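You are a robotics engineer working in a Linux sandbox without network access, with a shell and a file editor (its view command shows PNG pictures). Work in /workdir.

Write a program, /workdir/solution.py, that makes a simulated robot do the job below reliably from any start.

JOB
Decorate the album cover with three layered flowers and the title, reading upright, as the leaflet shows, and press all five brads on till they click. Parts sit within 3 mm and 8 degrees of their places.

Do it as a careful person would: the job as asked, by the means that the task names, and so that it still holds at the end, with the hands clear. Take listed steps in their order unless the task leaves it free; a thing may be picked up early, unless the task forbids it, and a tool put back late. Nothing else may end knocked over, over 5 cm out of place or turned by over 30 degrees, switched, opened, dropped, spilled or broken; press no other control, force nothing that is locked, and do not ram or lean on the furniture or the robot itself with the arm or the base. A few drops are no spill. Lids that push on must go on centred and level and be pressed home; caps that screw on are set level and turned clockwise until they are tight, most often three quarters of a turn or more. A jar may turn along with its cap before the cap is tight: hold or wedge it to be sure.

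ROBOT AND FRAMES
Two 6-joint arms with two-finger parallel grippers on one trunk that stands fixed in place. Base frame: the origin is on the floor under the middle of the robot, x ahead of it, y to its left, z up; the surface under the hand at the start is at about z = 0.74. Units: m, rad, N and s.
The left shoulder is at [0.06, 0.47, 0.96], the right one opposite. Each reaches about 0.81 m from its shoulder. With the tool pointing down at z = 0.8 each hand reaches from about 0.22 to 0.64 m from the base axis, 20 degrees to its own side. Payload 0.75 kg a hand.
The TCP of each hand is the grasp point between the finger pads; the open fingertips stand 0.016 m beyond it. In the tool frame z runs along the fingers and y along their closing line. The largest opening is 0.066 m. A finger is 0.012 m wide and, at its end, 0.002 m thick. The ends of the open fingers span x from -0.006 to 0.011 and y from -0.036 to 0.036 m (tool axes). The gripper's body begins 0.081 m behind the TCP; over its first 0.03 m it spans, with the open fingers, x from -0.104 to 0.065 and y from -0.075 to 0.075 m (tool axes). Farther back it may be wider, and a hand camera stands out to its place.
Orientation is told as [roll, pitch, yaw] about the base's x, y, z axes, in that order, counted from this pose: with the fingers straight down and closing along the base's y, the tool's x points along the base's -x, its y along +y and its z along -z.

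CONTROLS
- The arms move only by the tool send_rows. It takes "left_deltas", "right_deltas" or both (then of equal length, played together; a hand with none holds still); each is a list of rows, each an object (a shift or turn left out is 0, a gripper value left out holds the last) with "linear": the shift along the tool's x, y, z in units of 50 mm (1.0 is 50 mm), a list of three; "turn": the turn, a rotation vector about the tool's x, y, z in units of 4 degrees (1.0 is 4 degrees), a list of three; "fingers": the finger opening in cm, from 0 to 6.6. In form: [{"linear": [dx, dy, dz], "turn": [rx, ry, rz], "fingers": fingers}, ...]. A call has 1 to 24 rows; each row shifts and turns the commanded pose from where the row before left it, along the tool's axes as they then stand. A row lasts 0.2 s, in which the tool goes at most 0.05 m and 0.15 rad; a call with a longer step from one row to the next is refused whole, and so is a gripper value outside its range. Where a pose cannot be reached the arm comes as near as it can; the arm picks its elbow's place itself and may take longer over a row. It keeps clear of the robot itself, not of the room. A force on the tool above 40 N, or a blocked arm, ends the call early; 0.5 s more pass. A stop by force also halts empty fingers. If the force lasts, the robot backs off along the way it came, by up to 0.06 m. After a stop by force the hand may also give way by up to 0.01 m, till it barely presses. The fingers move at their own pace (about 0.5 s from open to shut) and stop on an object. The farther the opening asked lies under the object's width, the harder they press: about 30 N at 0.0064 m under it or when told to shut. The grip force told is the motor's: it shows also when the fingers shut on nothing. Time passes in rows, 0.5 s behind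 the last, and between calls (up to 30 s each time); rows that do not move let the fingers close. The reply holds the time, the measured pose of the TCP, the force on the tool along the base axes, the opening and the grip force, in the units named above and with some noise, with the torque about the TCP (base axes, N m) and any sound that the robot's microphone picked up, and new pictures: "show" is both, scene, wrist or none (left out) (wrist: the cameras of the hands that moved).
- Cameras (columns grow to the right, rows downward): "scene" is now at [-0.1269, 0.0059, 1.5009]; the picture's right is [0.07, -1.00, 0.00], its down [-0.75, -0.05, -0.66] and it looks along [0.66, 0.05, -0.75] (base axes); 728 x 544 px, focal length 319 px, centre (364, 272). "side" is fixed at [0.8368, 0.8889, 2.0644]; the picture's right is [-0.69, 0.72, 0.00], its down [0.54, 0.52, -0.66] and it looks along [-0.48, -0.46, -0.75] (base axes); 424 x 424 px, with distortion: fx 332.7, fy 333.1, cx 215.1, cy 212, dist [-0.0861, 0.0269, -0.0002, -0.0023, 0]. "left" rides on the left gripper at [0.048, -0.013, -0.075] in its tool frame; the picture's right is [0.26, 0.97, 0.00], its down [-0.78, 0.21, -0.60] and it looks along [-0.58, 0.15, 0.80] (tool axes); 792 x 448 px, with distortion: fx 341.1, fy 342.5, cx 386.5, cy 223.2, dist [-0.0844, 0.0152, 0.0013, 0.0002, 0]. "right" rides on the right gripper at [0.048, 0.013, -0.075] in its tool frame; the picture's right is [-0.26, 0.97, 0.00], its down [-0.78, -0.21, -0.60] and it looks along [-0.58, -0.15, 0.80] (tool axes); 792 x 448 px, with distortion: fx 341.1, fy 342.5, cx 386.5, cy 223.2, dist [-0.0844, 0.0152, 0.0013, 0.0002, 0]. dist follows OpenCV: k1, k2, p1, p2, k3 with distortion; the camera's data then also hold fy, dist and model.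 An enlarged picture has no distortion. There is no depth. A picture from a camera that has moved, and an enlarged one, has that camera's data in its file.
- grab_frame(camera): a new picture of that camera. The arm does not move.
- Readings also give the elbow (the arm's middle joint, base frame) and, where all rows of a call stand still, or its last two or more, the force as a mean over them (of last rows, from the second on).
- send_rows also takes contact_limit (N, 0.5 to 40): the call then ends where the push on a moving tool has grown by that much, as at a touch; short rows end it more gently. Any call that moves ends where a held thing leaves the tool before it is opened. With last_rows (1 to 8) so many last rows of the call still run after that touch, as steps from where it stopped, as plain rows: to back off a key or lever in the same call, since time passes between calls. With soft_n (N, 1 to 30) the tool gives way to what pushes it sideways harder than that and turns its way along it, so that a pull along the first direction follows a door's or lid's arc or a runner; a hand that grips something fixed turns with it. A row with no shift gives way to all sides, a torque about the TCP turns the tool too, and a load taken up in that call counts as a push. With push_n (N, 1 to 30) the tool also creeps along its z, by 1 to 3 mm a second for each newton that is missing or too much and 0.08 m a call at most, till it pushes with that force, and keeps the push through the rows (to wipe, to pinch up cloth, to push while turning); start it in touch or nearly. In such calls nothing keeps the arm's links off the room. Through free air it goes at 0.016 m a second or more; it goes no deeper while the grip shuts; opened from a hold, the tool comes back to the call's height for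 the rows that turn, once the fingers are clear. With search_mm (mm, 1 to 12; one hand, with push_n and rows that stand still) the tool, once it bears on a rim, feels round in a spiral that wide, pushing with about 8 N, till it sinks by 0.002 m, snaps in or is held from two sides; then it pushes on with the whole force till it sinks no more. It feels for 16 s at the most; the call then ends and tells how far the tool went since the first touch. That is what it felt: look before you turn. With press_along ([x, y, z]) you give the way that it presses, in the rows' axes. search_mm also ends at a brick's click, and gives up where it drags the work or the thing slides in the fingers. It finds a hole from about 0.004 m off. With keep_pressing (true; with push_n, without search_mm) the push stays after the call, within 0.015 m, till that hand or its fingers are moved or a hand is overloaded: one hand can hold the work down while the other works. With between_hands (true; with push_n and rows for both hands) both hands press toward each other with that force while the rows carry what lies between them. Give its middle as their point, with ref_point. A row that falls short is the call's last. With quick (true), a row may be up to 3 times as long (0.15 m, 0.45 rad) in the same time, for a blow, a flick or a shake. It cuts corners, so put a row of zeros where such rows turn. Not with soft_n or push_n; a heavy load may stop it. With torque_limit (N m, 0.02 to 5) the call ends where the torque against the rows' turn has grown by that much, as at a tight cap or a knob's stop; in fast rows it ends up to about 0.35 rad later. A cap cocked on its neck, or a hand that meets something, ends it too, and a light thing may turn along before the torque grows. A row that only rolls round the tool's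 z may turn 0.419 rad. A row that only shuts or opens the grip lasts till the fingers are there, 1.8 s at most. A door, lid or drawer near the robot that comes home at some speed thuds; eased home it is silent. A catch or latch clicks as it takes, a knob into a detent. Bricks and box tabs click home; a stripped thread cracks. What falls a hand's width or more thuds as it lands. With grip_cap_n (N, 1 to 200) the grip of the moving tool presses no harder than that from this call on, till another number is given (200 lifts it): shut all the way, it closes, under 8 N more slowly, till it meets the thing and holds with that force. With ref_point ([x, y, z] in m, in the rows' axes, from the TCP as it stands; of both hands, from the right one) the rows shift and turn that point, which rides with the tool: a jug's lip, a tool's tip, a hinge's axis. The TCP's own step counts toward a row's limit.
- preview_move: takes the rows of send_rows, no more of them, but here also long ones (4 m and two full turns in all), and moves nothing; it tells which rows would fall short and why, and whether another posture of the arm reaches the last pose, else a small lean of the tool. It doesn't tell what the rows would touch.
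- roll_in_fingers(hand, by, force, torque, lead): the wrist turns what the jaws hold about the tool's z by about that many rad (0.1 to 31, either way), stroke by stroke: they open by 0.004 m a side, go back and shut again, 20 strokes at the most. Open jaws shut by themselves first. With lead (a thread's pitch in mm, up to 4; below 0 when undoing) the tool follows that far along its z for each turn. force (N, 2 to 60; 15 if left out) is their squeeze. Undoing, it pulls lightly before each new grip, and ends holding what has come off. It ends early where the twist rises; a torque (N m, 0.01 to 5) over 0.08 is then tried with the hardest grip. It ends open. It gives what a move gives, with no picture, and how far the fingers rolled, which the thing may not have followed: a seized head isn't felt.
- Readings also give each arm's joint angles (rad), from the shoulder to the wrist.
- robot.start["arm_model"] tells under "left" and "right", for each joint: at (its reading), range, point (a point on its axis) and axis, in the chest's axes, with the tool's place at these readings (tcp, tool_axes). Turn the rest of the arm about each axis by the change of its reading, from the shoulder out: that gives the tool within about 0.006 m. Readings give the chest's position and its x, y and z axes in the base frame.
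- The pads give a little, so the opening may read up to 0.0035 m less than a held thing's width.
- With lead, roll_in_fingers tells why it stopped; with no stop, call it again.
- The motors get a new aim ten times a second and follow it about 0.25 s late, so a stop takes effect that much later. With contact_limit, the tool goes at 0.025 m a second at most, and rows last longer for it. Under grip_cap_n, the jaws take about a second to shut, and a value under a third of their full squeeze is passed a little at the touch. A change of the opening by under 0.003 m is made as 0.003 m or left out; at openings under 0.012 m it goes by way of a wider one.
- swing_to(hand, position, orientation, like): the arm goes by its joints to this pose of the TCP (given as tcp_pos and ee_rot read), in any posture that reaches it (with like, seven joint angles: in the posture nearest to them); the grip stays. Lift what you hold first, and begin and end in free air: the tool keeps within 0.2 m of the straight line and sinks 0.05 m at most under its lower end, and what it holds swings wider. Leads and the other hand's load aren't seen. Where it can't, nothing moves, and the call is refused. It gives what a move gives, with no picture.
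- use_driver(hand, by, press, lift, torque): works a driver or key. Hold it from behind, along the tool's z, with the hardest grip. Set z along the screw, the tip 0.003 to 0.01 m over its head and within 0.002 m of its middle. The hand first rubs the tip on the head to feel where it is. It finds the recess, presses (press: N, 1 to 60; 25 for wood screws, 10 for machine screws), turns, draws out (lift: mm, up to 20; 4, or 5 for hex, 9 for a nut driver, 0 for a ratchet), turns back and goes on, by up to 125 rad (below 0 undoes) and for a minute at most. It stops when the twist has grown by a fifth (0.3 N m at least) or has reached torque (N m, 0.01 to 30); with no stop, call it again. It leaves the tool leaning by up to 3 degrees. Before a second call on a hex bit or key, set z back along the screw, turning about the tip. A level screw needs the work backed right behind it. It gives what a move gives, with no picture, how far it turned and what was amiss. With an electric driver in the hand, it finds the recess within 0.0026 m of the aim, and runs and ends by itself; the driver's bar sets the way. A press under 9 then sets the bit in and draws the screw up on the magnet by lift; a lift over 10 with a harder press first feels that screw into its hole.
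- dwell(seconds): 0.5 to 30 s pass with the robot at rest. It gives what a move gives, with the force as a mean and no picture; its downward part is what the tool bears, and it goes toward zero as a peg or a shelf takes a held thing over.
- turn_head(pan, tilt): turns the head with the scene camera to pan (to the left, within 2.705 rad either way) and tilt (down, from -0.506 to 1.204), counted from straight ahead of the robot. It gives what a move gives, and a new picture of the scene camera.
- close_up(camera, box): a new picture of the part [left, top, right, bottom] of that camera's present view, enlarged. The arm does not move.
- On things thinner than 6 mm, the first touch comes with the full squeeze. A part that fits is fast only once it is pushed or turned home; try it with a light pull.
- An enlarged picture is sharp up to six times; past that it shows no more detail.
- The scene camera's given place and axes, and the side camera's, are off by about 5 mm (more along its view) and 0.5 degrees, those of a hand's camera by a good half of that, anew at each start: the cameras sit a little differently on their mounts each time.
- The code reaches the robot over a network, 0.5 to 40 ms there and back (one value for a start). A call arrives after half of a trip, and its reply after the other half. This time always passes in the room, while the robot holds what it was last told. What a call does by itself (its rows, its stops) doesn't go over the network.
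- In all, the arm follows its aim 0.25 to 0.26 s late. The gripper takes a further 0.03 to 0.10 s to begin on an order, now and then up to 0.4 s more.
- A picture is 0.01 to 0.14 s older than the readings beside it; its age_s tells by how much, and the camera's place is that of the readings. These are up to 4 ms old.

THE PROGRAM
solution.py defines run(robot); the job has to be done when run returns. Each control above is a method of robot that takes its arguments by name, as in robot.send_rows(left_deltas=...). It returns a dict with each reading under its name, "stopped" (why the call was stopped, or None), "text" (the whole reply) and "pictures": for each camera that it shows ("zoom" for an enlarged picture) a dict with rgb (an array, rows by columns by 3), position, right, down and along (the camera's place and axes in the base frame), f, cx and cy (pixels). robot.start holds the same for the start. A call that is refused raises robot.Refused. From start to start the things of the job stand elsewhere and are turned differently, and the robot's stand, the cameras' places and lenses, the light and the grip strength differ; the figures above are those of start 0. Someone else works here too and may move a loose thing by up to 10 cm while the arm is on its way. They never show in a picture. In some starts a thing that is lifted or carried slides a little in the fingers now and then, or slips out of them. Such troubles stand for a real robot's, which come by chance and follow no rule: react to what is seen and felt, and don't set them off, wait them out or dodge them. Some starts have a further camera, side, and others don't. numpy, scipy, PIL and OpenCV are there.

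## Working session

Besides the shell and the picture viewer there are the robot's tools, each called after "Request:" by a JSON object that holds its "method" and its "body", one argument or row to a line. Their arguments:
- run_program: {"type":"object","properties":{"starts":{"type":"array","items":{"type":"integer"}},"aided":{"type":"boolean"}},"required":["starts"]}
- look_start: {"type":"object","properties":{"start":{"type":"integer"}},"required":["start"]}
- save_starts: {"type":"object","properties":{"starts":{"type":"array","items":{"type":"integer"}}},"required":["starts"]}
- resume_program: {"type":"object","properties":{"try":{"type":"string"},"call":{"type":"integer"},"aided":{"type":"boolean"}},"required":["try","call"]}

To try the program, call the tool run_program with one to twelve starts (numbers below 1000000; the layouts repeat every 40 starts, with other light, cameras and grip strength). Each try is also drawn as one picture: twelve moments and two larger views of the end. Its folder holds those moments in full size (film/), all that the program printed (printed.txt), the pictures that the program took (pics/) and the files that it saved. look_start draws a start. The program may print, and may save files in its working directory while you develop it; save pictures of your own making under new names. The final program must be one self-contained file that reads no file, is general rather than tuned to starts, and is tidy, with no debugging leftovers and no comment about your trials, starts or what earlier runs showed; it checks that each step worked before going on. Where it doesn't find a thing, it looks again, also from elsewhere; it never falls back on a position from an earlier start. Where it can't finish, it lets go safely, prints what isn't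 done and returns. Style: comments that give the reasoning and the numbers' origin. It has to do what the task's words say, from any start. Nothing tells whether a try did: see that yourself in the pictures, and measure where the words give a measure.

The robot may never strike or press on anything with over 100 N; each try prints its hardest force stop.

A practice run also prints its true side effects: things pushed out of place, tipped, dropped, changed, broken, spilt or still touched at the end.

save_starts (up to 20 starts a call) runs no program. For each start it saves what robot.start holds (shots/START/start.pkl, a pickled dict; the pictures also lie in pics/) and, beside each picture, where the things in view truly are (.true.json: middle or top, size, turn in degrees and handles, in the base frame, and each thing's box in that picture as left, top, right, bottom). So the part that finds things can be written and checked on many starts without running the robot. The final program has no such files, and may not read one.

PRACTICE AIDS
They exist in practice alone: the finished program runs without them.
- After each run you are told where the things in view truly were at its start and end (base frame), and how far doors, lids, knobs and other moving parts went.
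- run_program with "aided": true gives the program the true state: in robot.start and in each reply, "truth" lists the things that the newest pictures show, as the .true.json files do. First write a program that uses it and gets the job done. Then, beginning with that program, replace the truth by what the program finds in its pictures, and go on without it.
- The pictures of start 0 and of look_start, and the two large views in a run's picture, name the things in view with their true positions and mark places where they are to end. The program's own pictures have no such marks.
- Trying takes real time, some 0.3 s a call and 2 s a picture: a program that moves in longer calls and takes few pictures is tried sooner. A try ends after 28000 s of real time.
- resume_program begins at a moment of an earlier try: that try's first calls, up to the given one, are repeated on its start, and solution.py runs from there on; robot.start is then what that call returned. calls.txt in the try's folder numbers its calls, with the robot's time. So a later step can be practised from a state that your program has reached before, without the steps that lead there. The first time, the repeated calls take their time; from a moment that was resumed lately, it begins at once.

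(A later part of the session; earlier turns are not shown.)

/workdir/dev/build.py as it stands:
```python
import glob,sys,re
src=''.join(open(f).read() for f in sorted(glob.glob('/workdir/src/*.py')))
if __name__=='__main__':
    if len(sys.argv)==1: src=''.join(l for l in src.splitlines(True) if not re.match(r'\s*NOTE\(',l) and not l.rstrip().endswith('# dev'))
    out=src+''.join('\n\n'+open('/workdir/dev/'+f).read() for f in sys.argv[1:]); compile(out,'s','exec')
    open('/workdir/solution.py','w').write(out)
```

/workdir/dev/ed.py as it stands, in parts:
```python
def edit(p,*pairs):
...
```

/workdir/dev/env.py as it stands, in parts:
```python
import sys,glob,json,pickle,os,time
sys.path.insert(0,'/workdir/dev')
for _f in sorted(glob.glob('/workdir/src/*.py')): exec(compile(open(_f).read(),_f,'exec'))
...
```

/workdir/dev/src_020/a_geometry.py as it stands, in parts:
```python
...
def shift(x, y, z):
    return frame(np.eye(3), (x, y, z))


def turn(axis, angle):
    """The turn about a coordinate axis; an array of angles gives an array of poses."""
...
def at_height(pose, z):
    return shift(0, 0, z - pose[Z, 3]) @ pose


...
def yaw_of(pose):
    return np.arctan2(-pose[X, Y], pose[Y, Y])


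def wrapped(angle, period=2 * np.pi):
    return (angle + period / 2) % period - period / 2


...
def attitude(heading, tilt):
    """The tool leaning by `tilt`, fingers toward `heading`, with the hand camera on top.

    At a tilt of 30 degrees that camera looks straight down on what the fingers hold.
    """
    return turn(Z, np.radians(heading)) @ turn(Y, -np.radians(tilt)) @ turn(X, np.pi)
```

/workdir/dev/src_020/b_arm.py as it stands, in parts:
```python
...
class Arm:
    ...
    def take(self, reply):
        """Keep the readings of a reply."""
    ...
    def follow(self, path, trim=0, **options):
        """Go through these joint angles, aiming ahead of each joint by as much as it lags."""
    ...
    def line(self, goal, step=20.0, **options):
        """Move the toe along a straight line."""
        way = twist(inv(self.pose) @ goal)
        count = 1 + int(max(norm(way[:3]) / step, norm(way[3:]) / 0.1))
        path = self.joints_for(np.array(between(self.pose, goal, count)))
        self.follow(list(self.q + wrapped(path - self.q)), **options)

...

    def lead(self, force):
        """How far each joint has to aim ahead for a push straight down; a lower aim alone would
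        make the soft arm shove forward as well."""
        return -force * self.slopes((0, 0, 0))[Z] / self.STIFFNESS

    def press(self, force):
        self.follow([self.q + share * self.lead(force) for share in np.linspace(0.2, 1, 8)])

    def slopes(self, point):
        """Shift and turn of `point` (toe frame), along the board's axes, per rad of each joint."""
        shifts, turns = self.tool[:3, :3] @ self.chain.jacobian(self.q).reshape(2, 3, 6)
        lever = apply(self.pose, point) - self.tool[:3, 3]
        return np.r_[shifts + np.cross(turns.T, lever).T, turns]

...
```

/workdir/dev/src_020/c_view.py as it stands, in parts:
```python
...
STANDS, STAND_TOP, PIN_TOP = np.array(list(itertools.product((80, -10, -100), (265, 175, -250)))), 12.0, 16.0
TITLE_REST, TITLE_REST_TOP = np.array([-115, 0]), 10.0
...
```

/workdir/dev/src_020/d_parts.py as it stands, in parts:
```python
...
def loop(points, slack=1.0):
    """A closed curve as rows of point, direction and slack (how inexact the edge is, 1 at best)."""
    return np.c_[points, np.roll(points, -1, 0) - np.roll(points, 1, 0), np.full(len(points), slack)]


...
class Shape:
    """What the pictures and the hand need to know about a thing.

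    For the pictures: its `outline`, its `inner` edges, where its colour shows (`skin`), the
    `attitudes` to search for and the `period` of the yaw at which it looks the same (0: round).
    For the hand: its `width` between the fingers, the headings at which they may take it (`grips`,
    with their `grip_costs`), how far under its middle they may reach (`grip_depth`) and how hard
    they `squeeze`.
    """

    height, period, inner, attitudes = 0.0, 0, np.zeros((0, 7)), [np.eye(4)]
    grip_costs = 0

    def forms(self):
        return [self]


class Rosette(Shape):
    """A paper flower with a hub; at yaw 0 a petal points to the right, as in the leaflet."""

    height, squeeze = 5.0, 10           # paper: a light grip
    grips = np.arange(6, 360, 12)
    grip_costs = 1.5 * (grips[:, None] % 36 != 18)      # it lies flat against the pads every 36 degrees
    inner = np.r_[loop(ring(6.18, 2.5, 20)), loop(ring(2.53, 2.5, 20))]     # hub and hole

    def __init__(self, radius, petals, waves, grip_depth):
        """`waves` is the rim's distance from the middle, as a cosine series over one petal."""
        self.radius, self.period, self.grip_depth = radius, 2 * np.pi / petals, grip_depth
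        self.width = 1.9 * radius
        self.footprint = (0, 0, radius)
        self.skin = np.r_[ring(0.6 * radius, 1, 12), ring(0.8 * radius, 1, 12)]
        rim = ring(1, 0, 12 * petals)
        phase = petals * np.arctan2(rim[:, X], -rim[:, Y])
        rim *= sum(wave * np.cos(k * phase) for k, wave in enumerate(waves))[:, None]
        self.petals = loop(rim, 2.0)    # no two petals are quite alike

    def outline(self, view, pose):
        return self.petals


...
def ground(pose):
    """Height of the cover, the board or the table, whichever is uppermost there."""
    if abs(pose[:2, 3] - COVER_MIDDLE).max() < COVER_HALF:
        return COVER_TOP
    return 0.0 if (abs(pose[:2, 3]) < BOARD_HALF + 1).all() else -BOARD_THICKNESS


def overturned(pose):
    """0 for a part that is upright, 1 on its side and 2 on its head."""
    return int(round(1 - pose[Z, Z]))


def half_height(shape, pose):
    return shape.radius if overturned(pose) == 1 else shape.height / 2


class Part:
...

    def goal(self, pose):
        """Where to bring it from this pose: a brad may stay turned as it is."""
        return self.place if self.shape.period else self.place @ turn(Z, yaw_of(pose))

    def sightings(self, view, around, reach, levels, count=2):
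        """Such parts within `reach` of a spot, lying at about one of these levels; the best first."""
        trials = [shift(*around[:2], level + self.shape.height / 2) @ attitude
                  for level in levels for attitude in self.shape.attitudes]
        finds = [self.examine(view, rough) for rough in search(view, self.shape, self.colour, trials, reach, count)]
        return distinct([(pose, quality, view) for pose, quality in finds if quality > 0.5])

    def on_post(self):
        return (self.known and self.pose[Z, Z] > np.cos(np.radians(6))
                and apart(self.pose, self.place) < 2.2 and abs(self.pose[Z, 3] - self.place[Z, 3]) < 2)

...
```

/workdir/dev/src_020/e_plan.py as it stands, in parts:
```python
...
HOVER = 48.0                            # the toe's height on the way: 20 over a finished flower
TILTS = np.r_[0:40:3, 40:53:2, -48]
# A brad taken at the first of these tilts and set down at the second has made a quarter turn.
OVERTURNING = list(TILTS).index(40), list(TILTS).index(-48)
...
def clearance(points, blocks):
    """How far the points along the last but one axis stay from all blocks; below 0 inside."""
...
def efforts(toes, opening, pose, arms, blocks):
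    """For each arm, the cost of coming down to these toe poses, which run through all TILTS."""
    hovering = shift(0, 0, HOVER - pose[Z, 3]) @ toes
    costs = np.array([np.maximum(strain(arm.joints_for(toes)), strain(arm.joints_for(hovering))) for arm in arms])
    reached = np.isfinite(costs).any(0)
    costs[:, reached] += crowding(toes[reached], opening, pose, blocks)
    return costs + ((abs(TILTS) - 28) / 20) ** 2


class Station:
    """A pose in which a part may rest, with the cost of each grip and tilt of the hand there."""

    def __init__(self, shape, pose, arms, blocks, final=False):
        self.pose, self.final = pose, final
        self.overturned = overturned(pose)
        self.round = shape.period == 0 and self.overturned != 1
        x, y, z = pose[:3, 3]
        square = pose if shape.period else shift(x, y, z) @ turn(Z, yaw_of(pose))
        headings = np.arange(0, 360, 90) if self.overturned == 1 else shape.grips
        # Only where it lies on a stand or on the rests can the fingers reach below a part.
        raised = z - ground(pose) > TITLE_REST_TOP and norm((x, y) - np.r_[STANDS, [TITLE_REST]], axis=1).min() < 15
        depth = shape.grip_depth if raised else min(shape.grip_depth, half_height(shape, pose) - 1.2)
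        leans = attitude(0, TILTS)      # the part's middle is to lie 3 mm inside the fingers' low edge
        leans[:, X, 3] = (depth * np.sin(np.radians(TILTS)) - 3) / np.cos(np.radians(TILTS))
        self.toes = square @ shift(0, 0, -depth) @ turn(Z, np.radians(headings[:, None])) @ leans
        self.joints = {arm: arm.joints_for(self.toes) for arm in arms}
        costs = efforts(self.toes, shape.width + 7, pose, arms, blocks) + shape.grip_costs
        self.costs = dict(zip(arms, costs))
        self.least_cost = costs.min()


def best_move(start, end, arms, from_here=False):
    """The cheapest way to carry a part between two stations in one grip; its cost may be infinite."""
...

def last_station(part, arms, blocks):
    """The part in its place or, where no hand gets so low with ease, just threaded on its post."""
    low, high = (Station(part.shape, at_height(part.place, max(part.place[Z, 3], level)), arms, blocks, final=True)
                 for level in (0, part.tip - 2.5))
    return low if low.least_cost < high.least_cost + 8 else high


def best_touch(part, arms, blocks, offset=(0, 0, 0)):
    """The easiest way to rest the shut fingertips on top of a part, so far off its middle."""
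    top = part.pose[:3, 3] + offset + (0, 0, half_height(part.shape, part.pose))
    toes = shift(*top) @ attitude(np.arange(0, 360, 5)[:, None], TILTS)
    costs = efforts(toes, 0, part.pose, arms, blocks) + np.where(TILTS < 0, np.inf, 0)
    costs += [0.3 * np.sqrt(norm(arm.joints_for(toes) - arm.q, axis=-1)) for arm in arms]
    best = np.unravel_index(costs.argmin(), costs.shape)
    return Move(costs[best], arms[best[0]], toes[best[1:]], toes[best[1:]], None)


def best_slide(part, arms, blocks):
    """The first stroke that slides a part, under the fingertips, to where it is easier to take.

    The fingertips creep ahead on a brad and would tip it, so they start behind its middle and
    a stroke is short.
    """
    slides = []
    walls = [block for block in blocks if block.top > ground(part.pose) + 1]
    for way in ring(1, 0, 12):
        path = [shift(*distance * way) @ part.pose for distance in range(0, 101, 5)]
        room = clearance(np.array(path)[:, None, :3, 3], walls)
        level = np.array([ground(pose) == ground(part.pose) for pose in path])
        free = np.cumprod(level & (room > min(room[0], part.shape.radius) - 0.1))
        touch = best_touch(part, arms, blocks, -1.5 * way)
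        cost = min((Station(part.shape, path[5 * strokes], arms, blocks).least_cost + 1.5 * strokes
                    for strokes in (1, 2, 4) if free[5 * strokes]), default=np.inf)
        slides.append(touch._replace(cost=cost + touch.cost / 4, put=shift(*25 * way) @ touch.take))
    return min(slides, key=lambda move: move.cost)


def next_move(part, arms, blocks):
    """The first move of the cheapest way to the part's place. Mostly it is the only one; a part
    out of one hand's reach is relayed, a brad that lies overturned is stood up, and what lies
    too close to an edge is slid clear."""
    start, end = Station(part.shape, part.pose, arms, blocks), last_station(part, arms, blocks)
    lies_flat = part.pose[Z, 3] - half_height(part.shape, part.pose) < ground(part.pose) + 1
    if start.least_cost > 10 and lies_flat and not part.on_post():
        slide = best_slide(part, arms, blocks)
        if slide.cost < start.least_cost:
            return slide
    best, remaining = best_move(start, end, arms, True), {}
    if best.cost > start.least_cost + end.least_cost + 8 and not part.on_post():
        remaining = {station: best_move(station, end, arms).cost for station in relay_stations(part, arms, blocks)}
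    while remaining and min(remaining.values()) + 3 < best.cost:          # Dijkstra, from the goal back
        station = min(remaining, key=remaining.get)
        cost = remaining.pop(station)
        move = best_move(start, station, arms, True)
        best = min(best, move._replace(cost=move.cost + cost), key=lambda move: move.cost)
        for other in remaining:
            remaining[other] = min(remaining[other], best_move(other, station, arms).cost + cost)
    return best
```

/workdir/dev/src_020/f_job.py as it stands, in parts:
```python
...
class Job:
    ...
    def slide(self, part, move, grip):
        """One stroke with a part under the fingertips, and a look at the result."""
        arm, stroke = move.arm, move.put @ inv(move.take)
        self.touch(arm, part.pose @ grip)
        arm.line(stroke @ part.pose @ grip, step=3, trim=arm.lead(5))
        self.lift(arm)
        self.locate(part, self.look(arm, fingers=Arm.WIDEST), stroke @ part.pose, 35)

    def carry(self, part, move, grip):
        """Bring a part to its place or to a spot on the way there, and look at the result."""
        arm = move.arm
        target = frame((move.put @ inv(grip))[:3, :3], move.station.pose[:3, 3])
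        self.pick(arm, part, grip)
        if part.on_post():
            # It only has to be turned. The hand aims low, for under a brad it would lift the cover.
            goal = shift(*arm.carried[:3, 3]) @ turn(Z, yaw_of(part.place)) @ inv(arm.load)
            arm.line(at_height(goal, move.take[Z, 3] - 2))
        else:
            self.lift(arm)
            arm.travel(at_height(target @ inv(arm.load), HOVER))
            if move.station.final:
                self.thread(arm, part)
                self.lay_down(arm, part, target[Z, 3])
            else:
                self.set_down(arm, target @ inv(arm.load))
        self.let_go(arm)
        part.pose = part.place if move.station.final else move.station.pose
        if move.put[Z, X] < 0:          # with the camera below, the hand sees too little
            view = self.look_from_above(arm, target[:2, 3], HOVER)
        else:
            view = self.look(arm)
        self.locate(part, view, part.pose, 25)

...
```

```bash
cd /workdir/dev; cat > /tmp/e1.py <<'EOF'
import sys; sys.path.insert(0,'/workdir/dev')
from ed import edit
edit('e_plan.py',
('TILTS = np.r_[0:40:3, 40:53:2, -48]\n',
'''# The ways to hold the hand: its tilt, and whether it takes a part behind the middle, for more reach.
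TILTS, STRETCHED = np.array([(tilt, 0) for tilt in (*range(0, 40, 3), *range(40, 53, 2), -48)]
                            + [(tilt, 1) for tilt in range(44, 53, 2)]).T
'''),
('    return costs + ((abs(TILTS) - 28) / 20) ** 2\n','    return costs + ((abs(TILTS) - 28) / 20) ** 2 + 1.5 * STRETCHED\n'),
('def __init__(self, shape, pose, arms, blocks, final=False):','def __init__(self, shape, pose, arms, blocks, final=False, raised=False):'),
(('        # Only where it lies on a stand','        self.joints = {arm'),
'''        # Only where it is raised, as on a stand or on the rests, can the fingers reach below a part.
        raised |= z - ground(pose) > TITLE_REST_TOP and norm((x, y) - np.r_[STANDS, [TITLE_REST]], axis=1).min() < 15
        shallow = min(shape.grip_depth, half_height(shape, pose) - 1.2)
        depth = np.where(raised & (STRETCHED == 0), shape.grip_depth, shallow)
        leans = attitude(0, TILTS)      # the part's middle is to lie 3 mm inside the fingers' low edge
        leans[:, X, 3] = (depth * leans[:, Z, X] - 3) / leans[:, X, X] - STRETCHED * shape.radius / 6
        leans[:, Z, 3] = -depth
        self.toes = square @ turn(Z, np.radians(headings[:, None])) @ leans
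'''),
('''        costs = efforts(self.toes, shape.width + 7, pose, arms, blocks) + shape.grip_costs
''','''        costs = efforts(self.toes, shape.width + 7, pose, arms, blocks)
        if isinstance(shape, Rosette):
            # Of three grips the middle one has it flat against the pads; the others may turn into that.
            flat = np.arange(len(headings)) // 3 * 3 + 1
            costs = np.maximum(costs, costs[:, flat] if final else 0) + 1.5 * (headings != headings[flat])[:, None]
'''),
(('def last_station','def best_touch'),
'''def last_station(part, arms, blocks):
    """The part in its place or, where no hand gets so low with ease, just threaded on its post.
    Where that isn't enough, a rosette may go on turned by whole petals, which looks the same."""
    petals = part.shape.petals if isinstance(part.shape, Rosette) and not part.on_post() else 1
    place = part.goal(part.pose) if part.on_post() else part.place
    options = []
    for turns, raised in itertools.product(range(petals), (False, True)):
        pose = at_height(place, max(place[Z, 3], raised * (part.tip - 2.5))) @ turn(Z, turns * part.shape.period)
        station = Station(part.shape, pose, arms, blocks, True, raised)
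        options.append((station.least_cost + 8 * raised + 16 * (turns > 0), station))
        if options[0][0] < 8:
            break
    return min(options, key=lambda option: option[0])[1]


'''),
(('def best_slide','def next_move'),
'''def best_slide(part, arms, blocks):
    """The first stroke that slides a part, under the fingertips, to where it is easier to take.

    A stroke is a swing of the waist, for only that keeps the hand's light pressure even. The
    fingertips creep ahead on a brad and would tip it, so they start behind its middle and a
    stroke is short.
    """
    slides = []
    walls = [block for block in blocks if block.top > ground(part.pose) + 1]
    for arm, sense in itertools.product(arms, (-1, 1)):
        outward = arm.outward(part.pose[:2, 3])
        waist = shift(*part.pose[:2, 3] - outward, 0)
        swings = waist @ turn(Z, sense * np.arange(0, 101, 5) / norm(outward)) @ inv(waist)
        path = swings @ part.pose
        room = clearance(path[:, None, :3, 3], walls)
        level = np.array([ground(pose) == ground(part.pose) for pose in path])
        free = np.cumprod(level & (room > min(room[0], part.shape.radius) - 0.1))
        touch = best_touch(part, [arm], blocks, 0.3 * (path[0] - path[1])[:3, 3])
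        cost = min((Station(part.shape, path[5 * strokes], arms, blocks).least_cost + 1.5 * strokes
                    for strokes in (1, 2, 3, 4) if free[5 * strokes]), default=np.inf)
        rolls = overturned(part.pose) == 1
        slides.append(touch._replace(cost=cost + touch.cost / 4 + 10 * rolls, put=swings[5] @ touch.take))
    return min(slides, key=lambda move: move.cost)


'''))
edit('d_parts.py',
('''the headings at which they may take it (`grips`,
    with their `grip_costs`), how far under its middle they may reach (`grip_depth`) and how hard
    they `squeeze`.''','''the headings at which they may take it (`grips`),
    how far under its middle they may reach (`grip_depth`) and how hard they `squeeze`.'''),
('    grip_costs = 0\n',''),
('    grip_costs = 1.5 * (grips[:, None] % 36 != 18)      # it lies flat against the pads every 36 degrees\n',''),
('''        self.radius, self.period, self.grip_depth = radius, 2 * np.pi / petals, grip_depth
''','''        self.radius, self.petals, self.grip_depth = radius, petals, grip_depth
        self.period = 2 * np.pi / petals
'''),
('''        self.petals = loop(rim, 2.0)    # no two''','''        self.rim = loop(rim, 2.0)       # no two'''),
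('        return self.petals\n','        return self.rim\n'),
(('    def goal(self, pose):','    def sightings'),
'''    def goal(self, pose):
        """Where to bring it from this pose: a brad may stay turned as it is, a rosette by whole petals."""
        away = yaw_of(pose) - yaw_of(self.place)
        if isinstance(self.shape, Rosette):
            away -= wrapped(away, self.shape.period)
        return self.place if isinstance(self.shape, Title) else self.place @ turn(Z, away)

'''))
edit('b_arm.py',
('''    def lead(self, force):
        """How far each joint has to aim ahead for a push straight down; a lower aim alone would
        make the soft arm shove forward as well."""
        return -force * self.slopes((0, 0, 0))[Z] / self.STIFFNESS

    def press(self, force):
        self.follow([self.q + share * self.lead(force) for share in np.linspace(0.2, 1, 8)])
''','''    def sweep(self, angle):
        """Swing the hand level, by the waist alone, while the shoulder aims 5 mm lower."""
        down = -5 / self.slopes((0, 0, 0))[Z, 1]
        self.follow([self.q + (waist, down, 0, 0, 0, 0) for waist in np.linspace(0, self.chain.sign * angle, 10)])

    def press(self, force):
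        """Push straight down. Each joint aims ahead by as much as it gives; a lower aim alone would
        make the soft arm shove forward as well."""
        lead = -force * self.slopes((0, 0, 0))[Z] / self.STIFFNESS
        self.follow([self.q + share * lead for share in np.linspace(0.2, 1, 8)])
'''))
edit('f_job.py',
("        arm.line(stroke @ part.pose @ grip, step=3, trim=arm.lead(5))\n","        arm.sweep(yaw_of(stroke))\n"),
("turn(Z, yaw_of(part.place)) @ inv(arm.load)","turn(Z, yaw_of(target)) @ inv(arm.load)"),
("part.pose = part.place if move.station.final else move.station.pose","part.pose = part.goal(target) if move.station.final else move.station.pose"))
EOF
python /tmp/e1.py; (time python t10.py 22 4 3 30 5) > /tmp/new.txt 2>&1 & python t10.py -b 21 35 38 28 33 10; wait; cat /tmp/new.txt
```

```text
start 21 [465. -20.]
  brad 1                [ 182. -275.  -13.] | 19.7 r (0, 15, 0)>(-20, 15, 0) 2.4s[  20. -300.] | 14.3 r (130, 40, 0)>(120, -48, 0) 2.0s[  20. -300.] | 9.2 r (120, 40, 0)>(-170, -48, 0) 2.1s[-120.   70.] | 4.1 l (30, 33, 0)>(-30, 33, 0) 0.2s z23.0
  brad 4                [180. -72. -13.] | 11.6 r (45, 33, 0)>(43, 33, 0) 0.3s SLIDE[193.19 -93.23] | 8.9 r (40, 36, 0)>(38, 36, 0) 0.3s SLIDE[ 205.61 -114.93] | 10.4 r (16, 33, 0)>(10, 33, 0) 0.1s z12.0
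start 35 [465. -20.]
  brad 4                [ 181. -101.  -13.] | 7.7 r (20, 33, 0)>(18, 33, 0) 0.3s SLIDE[ 193.4  -122.71] | 8.7 r (8, 30, 0)>(20, 30, 0) 0.0s z12.0
start 38 [465. -20.]
  brad 3                [182. -72. -13.] | 11.9 r (20, 33, 0)>(18, 33, 0) 0.3s SLIDE[195.16 -93.25] | 12.5 r (18, 33, 0)>(30, 33, 0) 0.1s z23.0
start 28 [465.  30.]
  brad 5                [ 173. -230.  -13.] | 5.0 r (0, 21, 0)>(-2, 21, 0) 0.4s SLIDE[ 183.14 -252.85] | 7.8 r (-2, 21, 0)>(30, 21, 0) 0.1s z12.0
start 33 [415. -20.]
  brad 2                [ 173. -129.  -13.] | 4.4 r (0, 18, 0)>(-2, 18, 0) 0.2s SLIDE[ 185.56 -150.62] | 5.8 r (8, 18, 0)>(20, 18, 0) 0.0s z23.0
start 10 [415. -70.]
  brad 3                [178. -56. -13.] | 3.3 r (0, 24, 0)>(-2, 24, 0) 0.3s SLIDE[191.14 -77.26] | 4.2 r (-2, 27, 0)>(20, 27, 0) 0.1s z23.0
start 22 [565.  30.]
  large yellow rosette  [-100.   265.    14.5] | 15.3 l (126, 24, 0)>(-174, 24, 0) 3.6s[-70. 300.] | 12.0 l (42, 39, 0)>(-18, 39, 0) 0.1s z5.5
  large red rosette     [-10.  265.   14.5] | 38.9 l (18, 33, 0)>(-42, 33, 0) 4.2s[-120. -120.] | 34.0 r (-6, 50, 0)>(54, 50, 0) 3.0s z19.5
  medium orange rosette [-10.  175.   14.5] | 12.5 l (-54, 40, 0)>(-54, 40, 0) 0.0s z10.5
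  medium pink rosette   [ 80.  175.   14.5] | 41.1 l (-54, 33, 0)>(-54, 33, 0) 3.2s[-40. -30.] | 37.5 r (54, 33, 0)>(114, 33, 0) 2.6s[-100. -300.] | 33.5 r (114, 50, 0)>(54, 50, 0) 2.5s z19.5
  small yellow rosette  [-100.  -250.    14.5] | 26.4 r (162, 27, 0)>(132, 27, 0) 2.0s[-100. -300.] | 23.0 r (132, 48, 0)>(42, 48, 0) 0.1s z15.5
  brad 2                [-153. -236.    5.] | 20.6 r (110, 48, 0)>(40, 48, 0) 0.1s z23.0
start 4 [515.  80.]
start 3 [515. -70.]
start 30 [ 515. -120.]
start 5 [515. -20.]
  large yellow rosette  [-100.   265.    14.5] | 12.8 l (126, 27, 0)>(-174, 27, 0) 2.0s[-70. 230.] | 9.5 l (42, 36, 0)>(-18, 36, 0) 0.1s z5.5

real	1m7.932s
user	1m3.405s
sys	0m4.152s
```

```bash
cd /workdir/dev; sed -i 's/8 \* raised + 16 \* (turns > 0)/8 * raised + 6 * (turns > 0)/; s/if options\[0\]\[0\] < 8:/if options[0][0] < 6:/' ../src/e_plan.py; python t10.py 22 > /tmp/a.txt & python t10.py 0 2 9 14 27 32 ; wait; cat /tmp/a.txt; cd ..; python dev/build.py rec.py
```

```text
start 0 [465.  30.]
  brad 4                [ 184. -215.  -13.] | 24.9 r (0, 24, 0)>(20, 24, 0) 1.4s[-120.  -70.] | 13.9 r (-30, 40, 0)>(-60, -48, 0) 1.4s[-110. -160.] | 8.8 r (-60, 40, 0)>(-50, -48, 0) 1.3s[-120.  -70.] | 3.4 l (-40, 24, 0)>(-30, 24, 0) 0.1s z12.0
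start 2 [465.  80.]
start 9 [415.  30.]
start 14 [ 415. -120.]
start 27 [465.  80.]
start 32 [ 465. -120.]
start 22 [565.  30.]
  large yellow rosette  [-100.   265.    14.5] | 15.3 l (126, 24, 0)>(-174, 24, 0) 2.0s[-70. 300.] | 12.0 l (42, 39, 0)>(-18, 39, 0) 0.2s z5.5
  large red rosette     [-10.  265.   14.5] | 26.1 l (18, 33, 0)>(-42, 33, 0) 2.3s[-120. -120.] | 21.1 r (-42, 27, 0)>(-132, 27, 0) 2.0s[-120. -300.] | 17.7 r (120, 46, 0)>(45, 46, 0) 0.2s z19.5
  medium orange rosette [-10.  175.   14.5] | 12.5 l (-54, 40, 0)>(-54, 40, 0) 0.0s z10.5
  medium pink rosette   [ 80.  175.   14.5] | 26.4 l (-54, 33, 0)>(-54, 33, 0) 3.5s[-40. -30.] | 22.9 r (54, 33, 0)>(-36, 33, 0) 3.6s[ -60. -300.] | 18.7 r (108, 46, 0)>(44, 46, 0) 0.2s z19.5
  small white rosette   [  80.  -250.    14.5] | 12.0 r (54, 33, 0)>(54, 33, 0) 3.0s[-50. -30.] | 8.7 l (-18, 40, 0)>(-18, 40, 0) 0.0s z15.5
  small yellow rosette  [-100.  -250.    14.5] | 26.4 r (162, 27, 0)>(132, 27, 0) 2.1s[-100. -300.] | 23.0 r (132, 48, 0)>(42, 48, 0) 0.1s z15.5
  brad 2                [-153. -236.    5.] | 20.6 r (110, 48, 0)>(40, 48, 0) 0.1s z23.0
```

Request:
{"method": "run_program", "body": {
  "starts": [102,101,75,78,62,142,68,73],
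  "aided": true
}}

```text
start 102: the program ran to its end; ended at 798 s after 495 calls; force stops 0; side effects: none; picture: runs/021_start102/film.png
truly, at the start (base frame, m): large paper rosette middle [0.645, 0.295, 0.772], turned -90.0 degrees; large paper rosette middle [0.465, 0.295, 0.772], turned -90.0 degrees; large paper rosette middle [0.555, 0.295, 0.772], turned -90.0 degrees; medium paper rosette middle [0.465, 0.205, 0.772], turned -90.0 degrees; medium paper rosette middle [0.555, 0.205, 0.772], turned -90.0 degrees; medium paper rosette middle [0.645, 0.205, 0.772], turned -90.0 degrees; small paper rosette middle [0.555, -0.22, 0.772], turned -90.0 degrees; small paper rosette middle [0.645, -0.22, 0.772], turned -90.0 degrees; small paper rosette middle [0.465, -0.22, 0.772], turned -90.0 degrees; title plate middle [0.45, 0.03, 0.77], turned -90.0 degrees; copper brad middle [0.483, -0.116, 0.763], turned 124.0 degrees; copper brad middle [0.681, -0.127, 0.763], turned 71.0 degrees; copper brad middle [0.551, -0.196, 0.763], turned -83.0 degrees; copper brad middle [0.412, -0.206, 0.763], turned 66.0 degrees; copper brad middle [0.438, -0.045, 0.763], turned -45.0 degrees; cover project board middle [0.565, 0.03, 0.757], turned -90.0 degrees
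truly, at the end (base frame, m): large paper rosette middle [0.55, 0.088, 0.763], turned -90.0 degrees; large paper rosette middle [0.656, 0.074, 0.763], turned -90.0 degrees; large paper rosette middle [0.66, -0.026, 0.763], turned 45.0 degrees; medium paper rosette middle [0.551, 0.087, 0.768], turned -89.0 degrees; medium paper rosette middle [0.656, 0.075, 0.768], turned -89.0 degrees; medium paper rosette middle [0.66, -0.025, 0.768], turned 114.0 degrees; small paper rosette middle [0.555, -0.22, 0.772], turned -90.0 degrees; small paper rosette middle [0.656, 0.074, 0.772], turned -90.0 degrees; small paper rosette middle [0.484, -0.226, 0.76], turned 138.0 degrees; title plate middle [0.45, 0.03, 0.77], turned -90.0 degrees; copper brad middle [0.681, -0.127, 0.763], turned 71.0 degrees; copper brad middle [0.551, -0.196, 0.763], turned -83.0 degrees; copper brad middle [0.412, -0.206, 0.763], turned 66.0 degrees; cover project board middle [0.565, 0.03, 0.757], turned -90.0 degrees; fern album cover middle [0.606, 0.03, 0.769], turned -90.0 degrees
Looking again: the right arm did not get through (stopped in row 2 (right hand): the held thing left the tool; the commanded pose is now the measured one).
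Looking again: the right arm did not get through (stopped in row 4 (right hand): the held thing left the tool; the commanded pose is now the measured one).
Looking again: the fingers have missed the small yellow rosette.
Looking again: the fingers have missed the small yellow rosette.
Looking again: the fingers have missed the small yellow rosette.
Looking again: the right arm did not get through (stopped in row 1 (right hand): the held thing left the tool; the commanded pose is now the measured one).
Looking again: the right arm did not get through (stopped in row 1 (right hand): the held thing left the tool; the commanded pose is now the measured one).
Looking again: the right arm did not get through (stopped in row 1 (right hand): the held thing left the tool; the commanded pose is now the measured one).
ine 1704, in install
    NOTE('trouble', text=str(trouble))
    ~~~~^^^^^^^^^^^^^^^^^^^^^^^^^^^^^^
  File "solution.py", line 1761, in NOTE
    if tag=='trouble' and sum(e['tag']=='trouble' and 'no longer' not in e['text'] for e in LOG)>=8 or Recorder.n>1000 and tag=='move': raise RuntimeError('dev limit')
                                                                                                                                        ^^^^^^^^^^^^^^^^^^^^^^^^^^^^^^^
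RuntimeError: dev limit

real 1390 cpu 146 {'swing_to': [10, 37], 'turn_head+pic': [1, 3], 'close_up+pic': [6, 6], 'send_rows': [389, 859], 'send_rows+pic': [89, 272]}

start 101: the program ran to its end; ended at 1284 s after 804 calls; force stops 0; side effects: none; picture: runs/021_start101/film.png
truly, at the start (base frame, m): large paper rosette middle [0.545, 0.245, 0.772], turned -90.0 degrees; large paper rosette middle [0.365, 0.245, 0.772], turned -90.0 degrees; large paper rosette middle [0.455, 0.245, 0.772], turned -90.0 degrees; medium paper rosette middle [0.365, 0.155, 0.772], turned -90.0 degrees; medium paper rosette middle [0.455, 0.155, 0.772], turned -90.0 degrees; medium paper rosette middle [0.545, 0.155, 0.772], turned -90.0 degrees; small paper rosette middle [0.455, -0.27, 0.772], turned -90.0 degrees; small paper rosette middle [0.545, -0.27, 0.772], turned -90.0 degrees; small paper rosette middle [0.365, -0.27, 0.772], turned -90.0 degrees; title plate middle [0.35, -0.02, 0.77], turned -90.0 degrees; copper brad middle [0.386, -0.146, 0.763], turned 154.0 degrees; copper brad middle [0.645, -0.092, 0.745], turned 61.0 degrees; copper brad middle [0.344, -0.347, 0.763], turned -1.0 degrees; copper brad middle [0.338, -0.121, 0.763], turned 106.0 degrees; copper brad middle [0.647, -0.295, 0.745], turned -112.0 degrees; cover project board middle [0.465, -0.02, 0.757], turned -90.0 degrees
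truly, at the end (base frame, m): large paper rosette middle [0.449, 0.038, 0.763], turned -88.0 degrees; large paper rosette middle [0.554, 0.025, 0.763], turned -90.0 degrees; large paper rosette middle [0.559, -0.076, 0.763], turned -91.0 degrees; medium paper rosette middle [0.45, 0.037, 0.768], turned -89.0 degrees; medium paper rosette middle [0.555, 0.025, 0.768], turned -86.0 degrees; medium paper rosette middle [0.559, -0.076, 0.768], turned -91.0 degrees; small paper rosette middle [0.449, 0.038, 0.772], turned -90.0 degrees; small paper rosette middle [0.554, 0.025, 0.772], turned -89.0 degrees; small paper rosette middle [0.56, -0.076, 0.772], turned -88.0 degrees; title plate middle [0.454, -0.066, 0.763], turned -90.0 degrees; copper brad middle [0.56, -0.075, 0.78], turned -86.0 degrees; copper brad middle [0.664, -0.114, 0.745], turned 57.0 degrees; copper brad middle [0.45, 0.038, 0.78], turned -35.0 degrees; copper brad middle [0.555, 0.025, 0.78], turned 127.0 degrees; copper brad middle [0.455, -0.028, 0.77], turned -100.0 degrees; cloth middle [0.674, 0.483, 0.746], its own corners [[0.536, 0.585, 0.743], [0.535, 0.378, 0.745], [0.825, 0.403, 0.741], [0.812, 0.541, 0.741]], 59% lying open
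Stopped: the brad 5 could not be put in its place.
Not done: brad 5
real 2233 cpu 248 {'swing_to': [15, 53], 'turn_head+pic': [1, 3], 'close_up+pic': [24, 24], 'send_rows': [607, 1434], 'send_rows+pic': [157, 400]}

start 75: the program ran to its end; ended at 878 s after 601 calls; force stops 0; side effects: none; picture: runs/021_start75/film.png
truly, at the start (base frame, m): large paper rosette middle [0.545, 0.245, 0.772], turned -90.0 degrees; large paper rosette middle [0.365, 0.245, 0.772], turned -90.0 degrees; large paper rosette middle [0.455, 0.245, 0.772], turned -90.0 degrees; medium paper rosette middle [0.365, 0.155, 0.772], turned -90.0 degrees; medium paper rosette middle [0.455, 0.155, 0.772], turned -90.0 degrees; medium paper rosette middle [0.545, 0.155, 0.772], turned -90.0 degrees; small paper rosette middle [0.455, -0.27, 0.772], turned -90.0 degrees; small paper rosette middle [0.545, -0.27, 0.772], turned -90.0 degrees; small paper rosette middle [0.365, -0.27, 0.772], turned -90.0 degrees; title plate middle [0.35, -0.02, 0.77], turned -90.0 degrees; copper brad middle [0.318, -0.243, 0.763], turned 129.0 degrees; copper brad middle [0.646, -0.121, 0.745], turned -132.0 degrees; copper brad middle [0.38, -0.235, 0.763], turned 0.0 degrees; copper brad middle [0.337, -0.168, 0.763], turned 149.0 degrees; copper brad middle [0.304, -0.131, 0.763], turned 129.0 degrees; cover project board middle [0.465, -0.02, 0.757], turned -90.0 degrees
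truly, at the end (base frame, m): large paper rosette middle [0.449, 0.037, 0.763], turned -89.0 degrees; large paper rosette middle [0.555, 0.024, 0.763], turned -90.0 degrees; large paper rosette middle [0.56, -0.076, 0.763], turned -91.0 degrees; medium paper rosette middle [0.449, 0.037, 0.768], turned -89.0 degrees; medium paper rosette middle [0.554, 0.025, 0.768], turned -89.0 degrees; medium paper rosette middle [0.56, -0.075, 0.768], turned -91.0 degrees; small paper rosette middle [0.449, 0.037, 0.772], turned -89.0 degrees; small paper rosette middle [0.554, 0.024, 0.772], turned -89.0 degrees; small paper rosette middle [0.56, -0.076, 0.772], turned -91.0 degrees; title plate middle [0.454, -0.065, 0.763], turned -90.0 degrees; copper brad middle [0.455, -0.028, 0.772], turned 70.0 degrees; copper brad middle [0.646, -0.121, 0.745], turned -132.0 degrees; copper brad middle [0.449, 0.037, 0.78], turned -60.0 degrees; copper brad middle [0.559, -0.076, 0.78], turned -142.0 degrees; copper brad middle [0.554, 0.024, 0.78], turned 159.0 degrees; cover project board middle [0.465, -0.02, 0.757], turned -90.0 degrees
Looking again: the brad 4 does not click.
Looking again: the brad 4 does not click.
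Looking again: the brad 4 does not click.
Looking again: the brad 4 does not click.
Looking again: the brad 4 does not click.
Looking again: the brad 4 does not click.
Looking again: the brad 4 does not click.
Looking again: the brad 4 does not click.
ine 1704, in install
    NOTE('trouble', text=str(trouble))
    ~~~~^^^^^^^^^^^^^^^^^^^^^^^^^^^^^^
  File "solution.py", line 1761, in NOTE
    if tag=='trouble' and sum(e['tag']=='trouble' and 'no longer' not in e['text'] for e in LOG)>=8 or Recorder.n>1000 and tag=='move': raise RuntimeError('dev limit')
                                                                                                                                        ^^^^^^^^^^^^^^^^^^^^^^^^^^^^^^^
RuntimeError: dev limit

real 1709 cpu 141 {'swing_to': [10, 31], 'turn_head+pic': [1, 3], 'close_up+pic': [6, 6], 'send_rows': [463, 1156], 'send_rows+pic': [121, 325]}

start 78: the program ran to its end; ended at 923 s after 601 calls; force stops 0; side effects: none; picture: runs/021_start78/film.png
truly, at the start (base frame, m): large paper rosette middle [0.545, 0.245, 0.772], turned -90.0 degrees; large paper rosette middle [0.365, 0.245, 0.772], turned -90.0 degrees; large paper rosette middle [0.455, 0.245, 0.772], turned -90.0 degrees; medium paper rosette middle [0.365, 0.155, 0.772], turned -90.0 degrees; medium paper rosette middle [0.455, 0.155, 0.772], turned -90.0 degrees; medium paper rosette middle [0.545, 0.155, 0.772], turned -90.0 degrees; small paper rosette middle [0.455, -0.27, 0.772], turned -90.0 degrees; small paper rosette middle [0.545, -0.27, 0.772], turned -90.0 degrees; small paper rosette middle [0.365, -0.27, 0.772], turned -90.0 degrees; title plate middle [0.35, -0.02, 0.77], turned -90.0 degrees; copper brad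 middle [0.308, -0.085, 0.763], turned -61.0 degrees; copper brad middle [0.355, -0.294, 0.763], turned 85.0 degrees; copper brad middle [0.647, -0.092, 0.745], turned 4.0 degrees; copper brad middle [0.618, -0.308, 0.763], turned 125.0 degrees; copper brad middle [0.463, -0.237, 0.763], turned -42.0 degrees; cover project board middle [0.465, -0.02, 0.757], turned -90.0 degrees
truly, at the end (base frame, m): large paper rosette middle [0.45, 0.037, 0.763], turned -89.0 degrees; large paper rosette middle [0.555, 0.025, 0.763], turned -90.0 degrees; large paper rosette middle [0.56, -0.075, 0.763], turned -91.0 degrees; medium paper rosette middle [0.45, 0.038, 0.768], turned -90.0 degrees; medium paper rosette middle [0.554, 0.025, 0.768], turned -90.0 degrees; medium paper rosette middle [0.56, -0.075, 0.768], turned -90.0 degrees; small paper rosette middle [0.45, 0.038, 0.772], turned -90.0 degrees; small paper rosette middle [0.555, 0.025, 0.772], turned -89.0 degrees; small paper rosette middle [0.56, -0.075, 0.772], turned -88.0 degrees; title plate middle [0.456, -0.065, 0.763], turned -90.0 degrees; copper brad middle [0.555, 0.025, 0.78], turned -19.0 degrees; copper brad middle [0.455, -0.028, 0.77], turned 64.0 degrees; copper brad middle [0.455, -0.102, 0.77], turned -44.0 degrees; copper brad middle [0.45, 0.038, 0.78], turned -52.0 degrees; cloth middle [0.674, 0.483, 0.746], its own corners [[0.536, 0.585, 0.743], [0.535, 0.378, 0.745], [0.825, 0.403, 0.741], [0.812, 0.541, 0.741]], 59% lying open
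real 1655 cpu 169 {'swing_to': [15, 52], 'turn_head+pic': [1, 3], 'close_up+pic': [18, 16], 'send_rows': [445, 1046], 'send_rows+pic': [122, 308]}

start 62: the program ran to its end; ended at 1231 s after 783 calls; force stops 0; side effects: none; picture: runs/021_start62/film.png
truly, at the start (base frame, m): large paper rosette middle [0.645, 0.295, 0.772], turned -90.0 degrees; large paper rosette middle [0.465, 0.295, 0.772], turned -90.0 degrees; large paper rosette middle [0.555, 0.295, 0.772], turned -90.0 degrees; medium paper rosette middle [0.465, 0.205, 0.772], turned -90.0 degrees; medium paper rosette middle [0.555, 0.205, 0.772], turned -90.0 degrees; medium paper rosette middle [0.645, 0.205, 0.772], turned -90.0 degrees; small paper rosette middle [0.555, -0.22, 0.772], turned -90.0 degrees; small paper rosette middle [0.645, -0.22, 0.772], turned -90.0 degrees; small paper rosette middle [0.465, -0.22, 0.772], turned -90.0 degrees; title plate middle [0.45, 0.03, 0.77], turned -90.0 degrees; copper brad middle [0.483, -0.116, 0.763], turned 124.0 degrees; copper brad middle [0.681, -0.127, 0.763], turned 71.0 degrees; copper brad middle [0.551, -0.196, 0.763], turned -83.0 degrees; copper brad middle [0.412, -0.206, 0.763], turned 66.0 degrees; copper brad middle [0.438, -0.045, 0.763], turned -44.0 degrees; cover project board middle [0.565, 0.03, 0.757], turned -90.0 degrees
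truly, at the end (base frame, m): large paper rosette middle [0.549, 0.09, 0.767], turned -90.0 degrees; large paper rosette middle [0.654, 0.077, 0.767], turned -91.0 degrees; large paper rosette middle [0.659, -0.023, 0.764], turned 43.0 degrees; medium paper rosette middle [0.55, 0.09, 0.772], turned -90.0 degrees; medium paper rosette middle [0.654, 0.076, 0.771], turned -91.0 degrees; medium paper rosette middle [0.659, -0.023, 0.769], turned 115.0 degrees; small paper rosette middle [0.55, 0.089, 0.776], turned -90.0 degrees; small paper rosette middle [0.655, 0.076, 0.776], turned -91.0 degrees; small paper rosette middle [0.659, -0.023, 0.774], turned -29.0 degrees; title plate middle [0.554, -0.013, 0.764], turned -90.0 degrees; copper brad middle [0.549, 0.089, 0.784], turned 113.0 degrees; copper brad middle [0.555, -0.05, 0.771], turned 60.0 degrees; copper brad middle [0.555, 0.024, 0.773], turned -13.0 degrees; copper brad middle [0.654, 0.076, 0.784], turned -38.0 degrees; cover project board middle [0.565, 0.03, 0.757], turned -90.0 degrees; fern album cover middle [0.605, 0.032, 0.772], turned -90.0 degrees
Looking again: the brad 2 does not click.
Looking again: the brad 2 does not click.
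Looking again: the brad 2 does not click.
Looking again: the brad 2 does not click.
Looking again: the brad 2 does not click.
Looking again: no hand gets at the brad 2.
Looking again: the brad 3 does not go onto its post.
Looking again: no hand gets at the medium pink rosette.
ine 1704, in install
    NOTE('trouble', text=str(trouble))
    ~~~~^^^^^^^^^^^^^^^^^^^^^^^^^^^^^^
  File "solution.py", line 1761, in NOTE
    if tag=='trouble' and sum(e['tag']=='trouble' and 'no longer' not in e['text'] for e in LOG)>=8 or Recorder.n>1000 and tag=='move': raise RuntimeError('dev limit')
                                                                                                                                        ^^^^^^^^^^^^^^^^^^^^^^^^^^^^^^^
RuntimeError: dev limit

real 2575 cpu 198 {'swing_to': [21, 84], 'turn_head+pic': [1, 3], 'close_up+pic': [6, 5], 'send_rows': [603, 1772], 'send_rows+pic': [152, 449]}

start 142: the program ran to its end; ended at 1111 s after 688 calls; force stops 0; side effects: none; picture: runs/021_start142/film.png
truly, at the start (base frame, m): large paper rosette middle [0.645, 0.295, 0.772], turned -90.0 degrees; large paper rosette middle [0.465, 0.295, 0.772], turned -90.0 degrees; large paper rosette middle [0.555, 0.295, 0.772], turned -90.0 degrees; medium paper rosette middle [0.465, 0.205, 0.772], turned -90.0 degrees; medium paper rosette middle [0.555, 0.205, 0.772], turned -90.0 degrees; medium paper rosette middle [0.645, 0.205, 0.772], turned -90.0 degrees; small paper rosette middle [0.555, -0.22, 0.772], turned -90.0 degrees; small paper rosette middle [0.645, -0.22, 0.772], turned -90.0 degrees; small paper rosette middle [0.465, -0.22, 0.772], turned -90.0 degrees; title plate middle [0.45, 0.03, 0.77], turned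 -90.0 degrees; copper brad middle [0.483, -0.116, 0.763], turned 124.0 degrees; copper brad middle [0.681, -0.127, 0.763], turned 71.0 degrees; copper brad middle [0.412, -0.206, 0.763], turned 66.0 degrees; copper brad middle [0.438, -0.045, 0.763], turned -45.0 degrees; cover project board middle [0.565, 0.03, 0.757], turned -90.0 degrees; fern album cover middle [0.605, 0.03, 0.769], turned -90.0 degrees
truly, at the end (base frame, m): large paper rosette middle [0.549, 0.087, 0.763], turned -89.0 degrees; large paper rosette middle [0.654, 0.075, 0.763], turned -90.0 degrees; large paper rosette middle [0.659, -0.025, 0.763], turned 45.0 degrees; medium paper rosette middle [0.55, 0.087, 0.768], turned -90.0 degrees; medium paper rosette middle [0.655, 0.074, 0.768], turned -88.0 degrees; medium paper rosette middle [0.66, -0.025, 0.768], turned 118.0 degrees; small paper rosette middle [0.55, 0.087, 0.772], turned -90.0 degrees; small paper rosette middle [0.654, 0.074, 0.772], turned -91.0 degrees; title plate middle [0.554, -0.016, 0.763], turned -91.0 degrees; copper brad middle [0.555, 0.022, 0.77], turned -156.0 degrees; copper brad middle [0.55, 0.088, 0.78], turned 70.0 degrees; copper brad middle [0.555, -0.052, 0.77], turned -14.0 degrees; copper brad middle [0.655, 0.075, 0.78], turned -44.0 degrees
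Looking again: the brad 3 is no longer where it was seen.
real 2093 cpu 183 {'swing_to': [25, 86], 'turn_head+pic': [1, 3], 'close_up+pic': [18, 17], 'send_rows': [514, 1350], 'send_rows+pic': [130, 375]}

start 68: the program ran to its end; ended at 1046 s after 672 calls; force stops 0; side effects: none; picture: runs/021_start68/film.png
truly, at the start (base frame, m): large paper rosette middle [0.545, 0.295, 0.772], turned -90.0 degrees; large paper rosette middle [0.365, 0.295, 0.772], turned -90.0 degrees; large paper rosette middle [0.455, 0.295, 0.772], turned -90.0 degrees; medium paper rosette middle [0.365, 0.205, 0.772], turned -90.0 degrees; medium paper rosette middle [0.455, 0.205, 0.772], turned -90.0 degrees; medium paper rosette middle [0.545, 0.205, 0.772], turned -90.0 degrees; small paper rosette middle [0.455, -0.22, 0.772], turned -90.0 degrees; small paper rosette middle [0.545, -0.22, 0.772], turned -90.0 degrees; small paper rosette middle [0.365, -0.22, 0.772], turned -90.0 degrees; title plate middle [0.35, 0.03, 0.77], turned -90.0 degrees; copper brad middle [0.464, -0.106, 0.763], turned -115.0 degrees; cover project board middle [0.465, 0.03, 0.757], turned -90.0 degrees; fern album cover middle [0.505, 0.03, 0.769], turned -90.0 degrees
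truly, at the end (base frame, m): large paper rosette middle [0.45, 0.087, 0.763], turned -89.0 degrees; large paper rosette middle [0.555, 0.075, 0.763], turned -91.0 degrees; large paper rosette middle [0.56, -0.025, 0.763], turned -90.0 degrees; medium paper rosette middle [0.451, 0.087, 0.768], turned -90.0 degrees; medium paper rosette middle [0.555, 0.074, 0.768], turned -88.0 degrees; medium paper rosette middle [0.56, -0.025, 0.768], turned -90.0 degrees; small paper rosette middle [0.45, 0.087, 0.772], turned -88.0 degrees; small paper rosette middle [0.555, 0.074, 0.772], turned -88.0 degrees; small paper rosette middle [0.56, -0.025, 0.772], turned -88.0 degrees; title plate middle [0.455, -0.016, 0.763], turned -90.0 degrees; copper brad middle [0.455, 0.022, 0.77], turned 123.0 degrees; copper brad middle [0.555, 0.075, 0.78], turned -83.0 degrees; copper brad middle [0.455, -0.052, 0.77], turned 76.0 degrees; copper brad middle [0.56, -0.025, 0.78], turned 39.0 degrees; copper brad middle [0.45, 0.088, 0.78], turned -113.0 degrees; cloth middle [0.674, 0.533, 0.746], its own corners [[0.536, 0.635, 0.743], [0.535, 0.428, 0.745], [0.825, 0.453, 0.741], [0.812, 0.591, 0.741]], 59% lying open
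Looking again: the left arm did not get through (stopped in row 7 (left hand): the held thing left the tool; the commanded pose is now the measured one).
real 1961 cpu 183 {'swing_to': [21, 63], 'turn_head+pic': [1, 3], 'close_up+pic': [18, 16], 'send_rows': [505, 1270], 'send_rows+pic': [127, 350]}

start 73: the program ran to its end; ended at 856 s after 532 calls; force stops 0; side effects: none; picture: runs/021_start73/film.png
truly, at the start (base frame, m): large paper rosette middle [0.495, 0.245, 0.772], turned -90.0 degrees; large paper rosette middle [0.315, 0.245, 0.772], turned -90.0 degrees; large paper rosette middle [0.405, 0.245, 0.772], turned -90.0 degrees; medium paper rosette middle [0.315, 0.155, 0.772], turned -90.0 degrees; medium paper rosette middle [0.405, 0.155, 0.772], turned -90.0 degrees; medium paper rosette middle [0.495, 0.155, 0.772], turned -90.0 degrees; small paper rosette middle [0.405, -0.27, 0.772], turned -90.0 degrees; small paper rosette middle [0.495, -0.27, 0.772], turned -90.0 degrees; small paper rosette middle [0.315, -0.27, 0.772], turned -90.0 degrees; title plate middle [0.3, -0.02, 0.77], turned -90.0 degrees; copper brad middle [0.478, -0.246, 0.763], turned -55.0 degrees; copper brad middle [0.279, -0.173, 0.763], turned -173.0 degrees; copper brad middle [0.283, -0.108, 0.763], turned -126.0 degrees; copper brad middle [0.588, -0.149, 0.745], turned 89.0 degrees; copper brad middle [0.543, -0.255, 0.763], turned -141.0 degrees; fern album cover middle [0.455, -0.02, 0.769], turned -90.0 degrees
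truly, at the end (base frame, m): large paper rosette middle [0.4, 0.037, 0.763], turned -89.0 degrees; large paper rosette middle [0.505, 0.024, 0.763], turned -94.0 degrees; large paper rosette middle [0.51, -0.075, 0.763], turned -89.0 degrees; medium paper rosette middle [0.4, 0.037, 0.768], turned -89.0 degrees; medium paper rosette middle [0.505, 0.024, 0.768], turned -89.0 degrees; medium paper rosette middle [0.51, -0.076, 0.768], turned -89.0 degrees; small paper rosette middle [0.4, 0.037, 0.772], turned -89.0 degrees; small paper rosette middle [0.505, 0.024, 0.772], turned -90.0 degrees; small paper rosette middle [0.51, -0.076, 0.772], turned -88.0 degrees; title plate middle [0.404, -0.066, 0.763], turned -90.0 degrees; copper brad middle [0.4, 0.038, 0.78], turned -25.0 degrees; copper brad middle [0.405, -0.028, 0.77], turned -101.0 degrees; copper brad middle [0.505, 0.024, 0.78], turned -106.0 degrees; copper brad middle [0.405, -0.102, 0.77], turned 107.0 degrees; copper brad middle [0.51, -0.076, 0.78], turned -132.0 degrees; cloth middle [0.624, 0.483, 0.746], its own corners [[0.486, 0.585, 0.743], [0.485, 0.378, 0.745], [0.775, 0.403, 0.741], [0.762, 0.541, 0.741]], 59% lying open
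real 1561 cpu 157 {'swing_to': [15, 51], 'turn_head+pic': [1, 3], 'close_up+pic': [18, 18], 'send_rows': [384, 954], 'send_rows+pic': [114, 303]}
```

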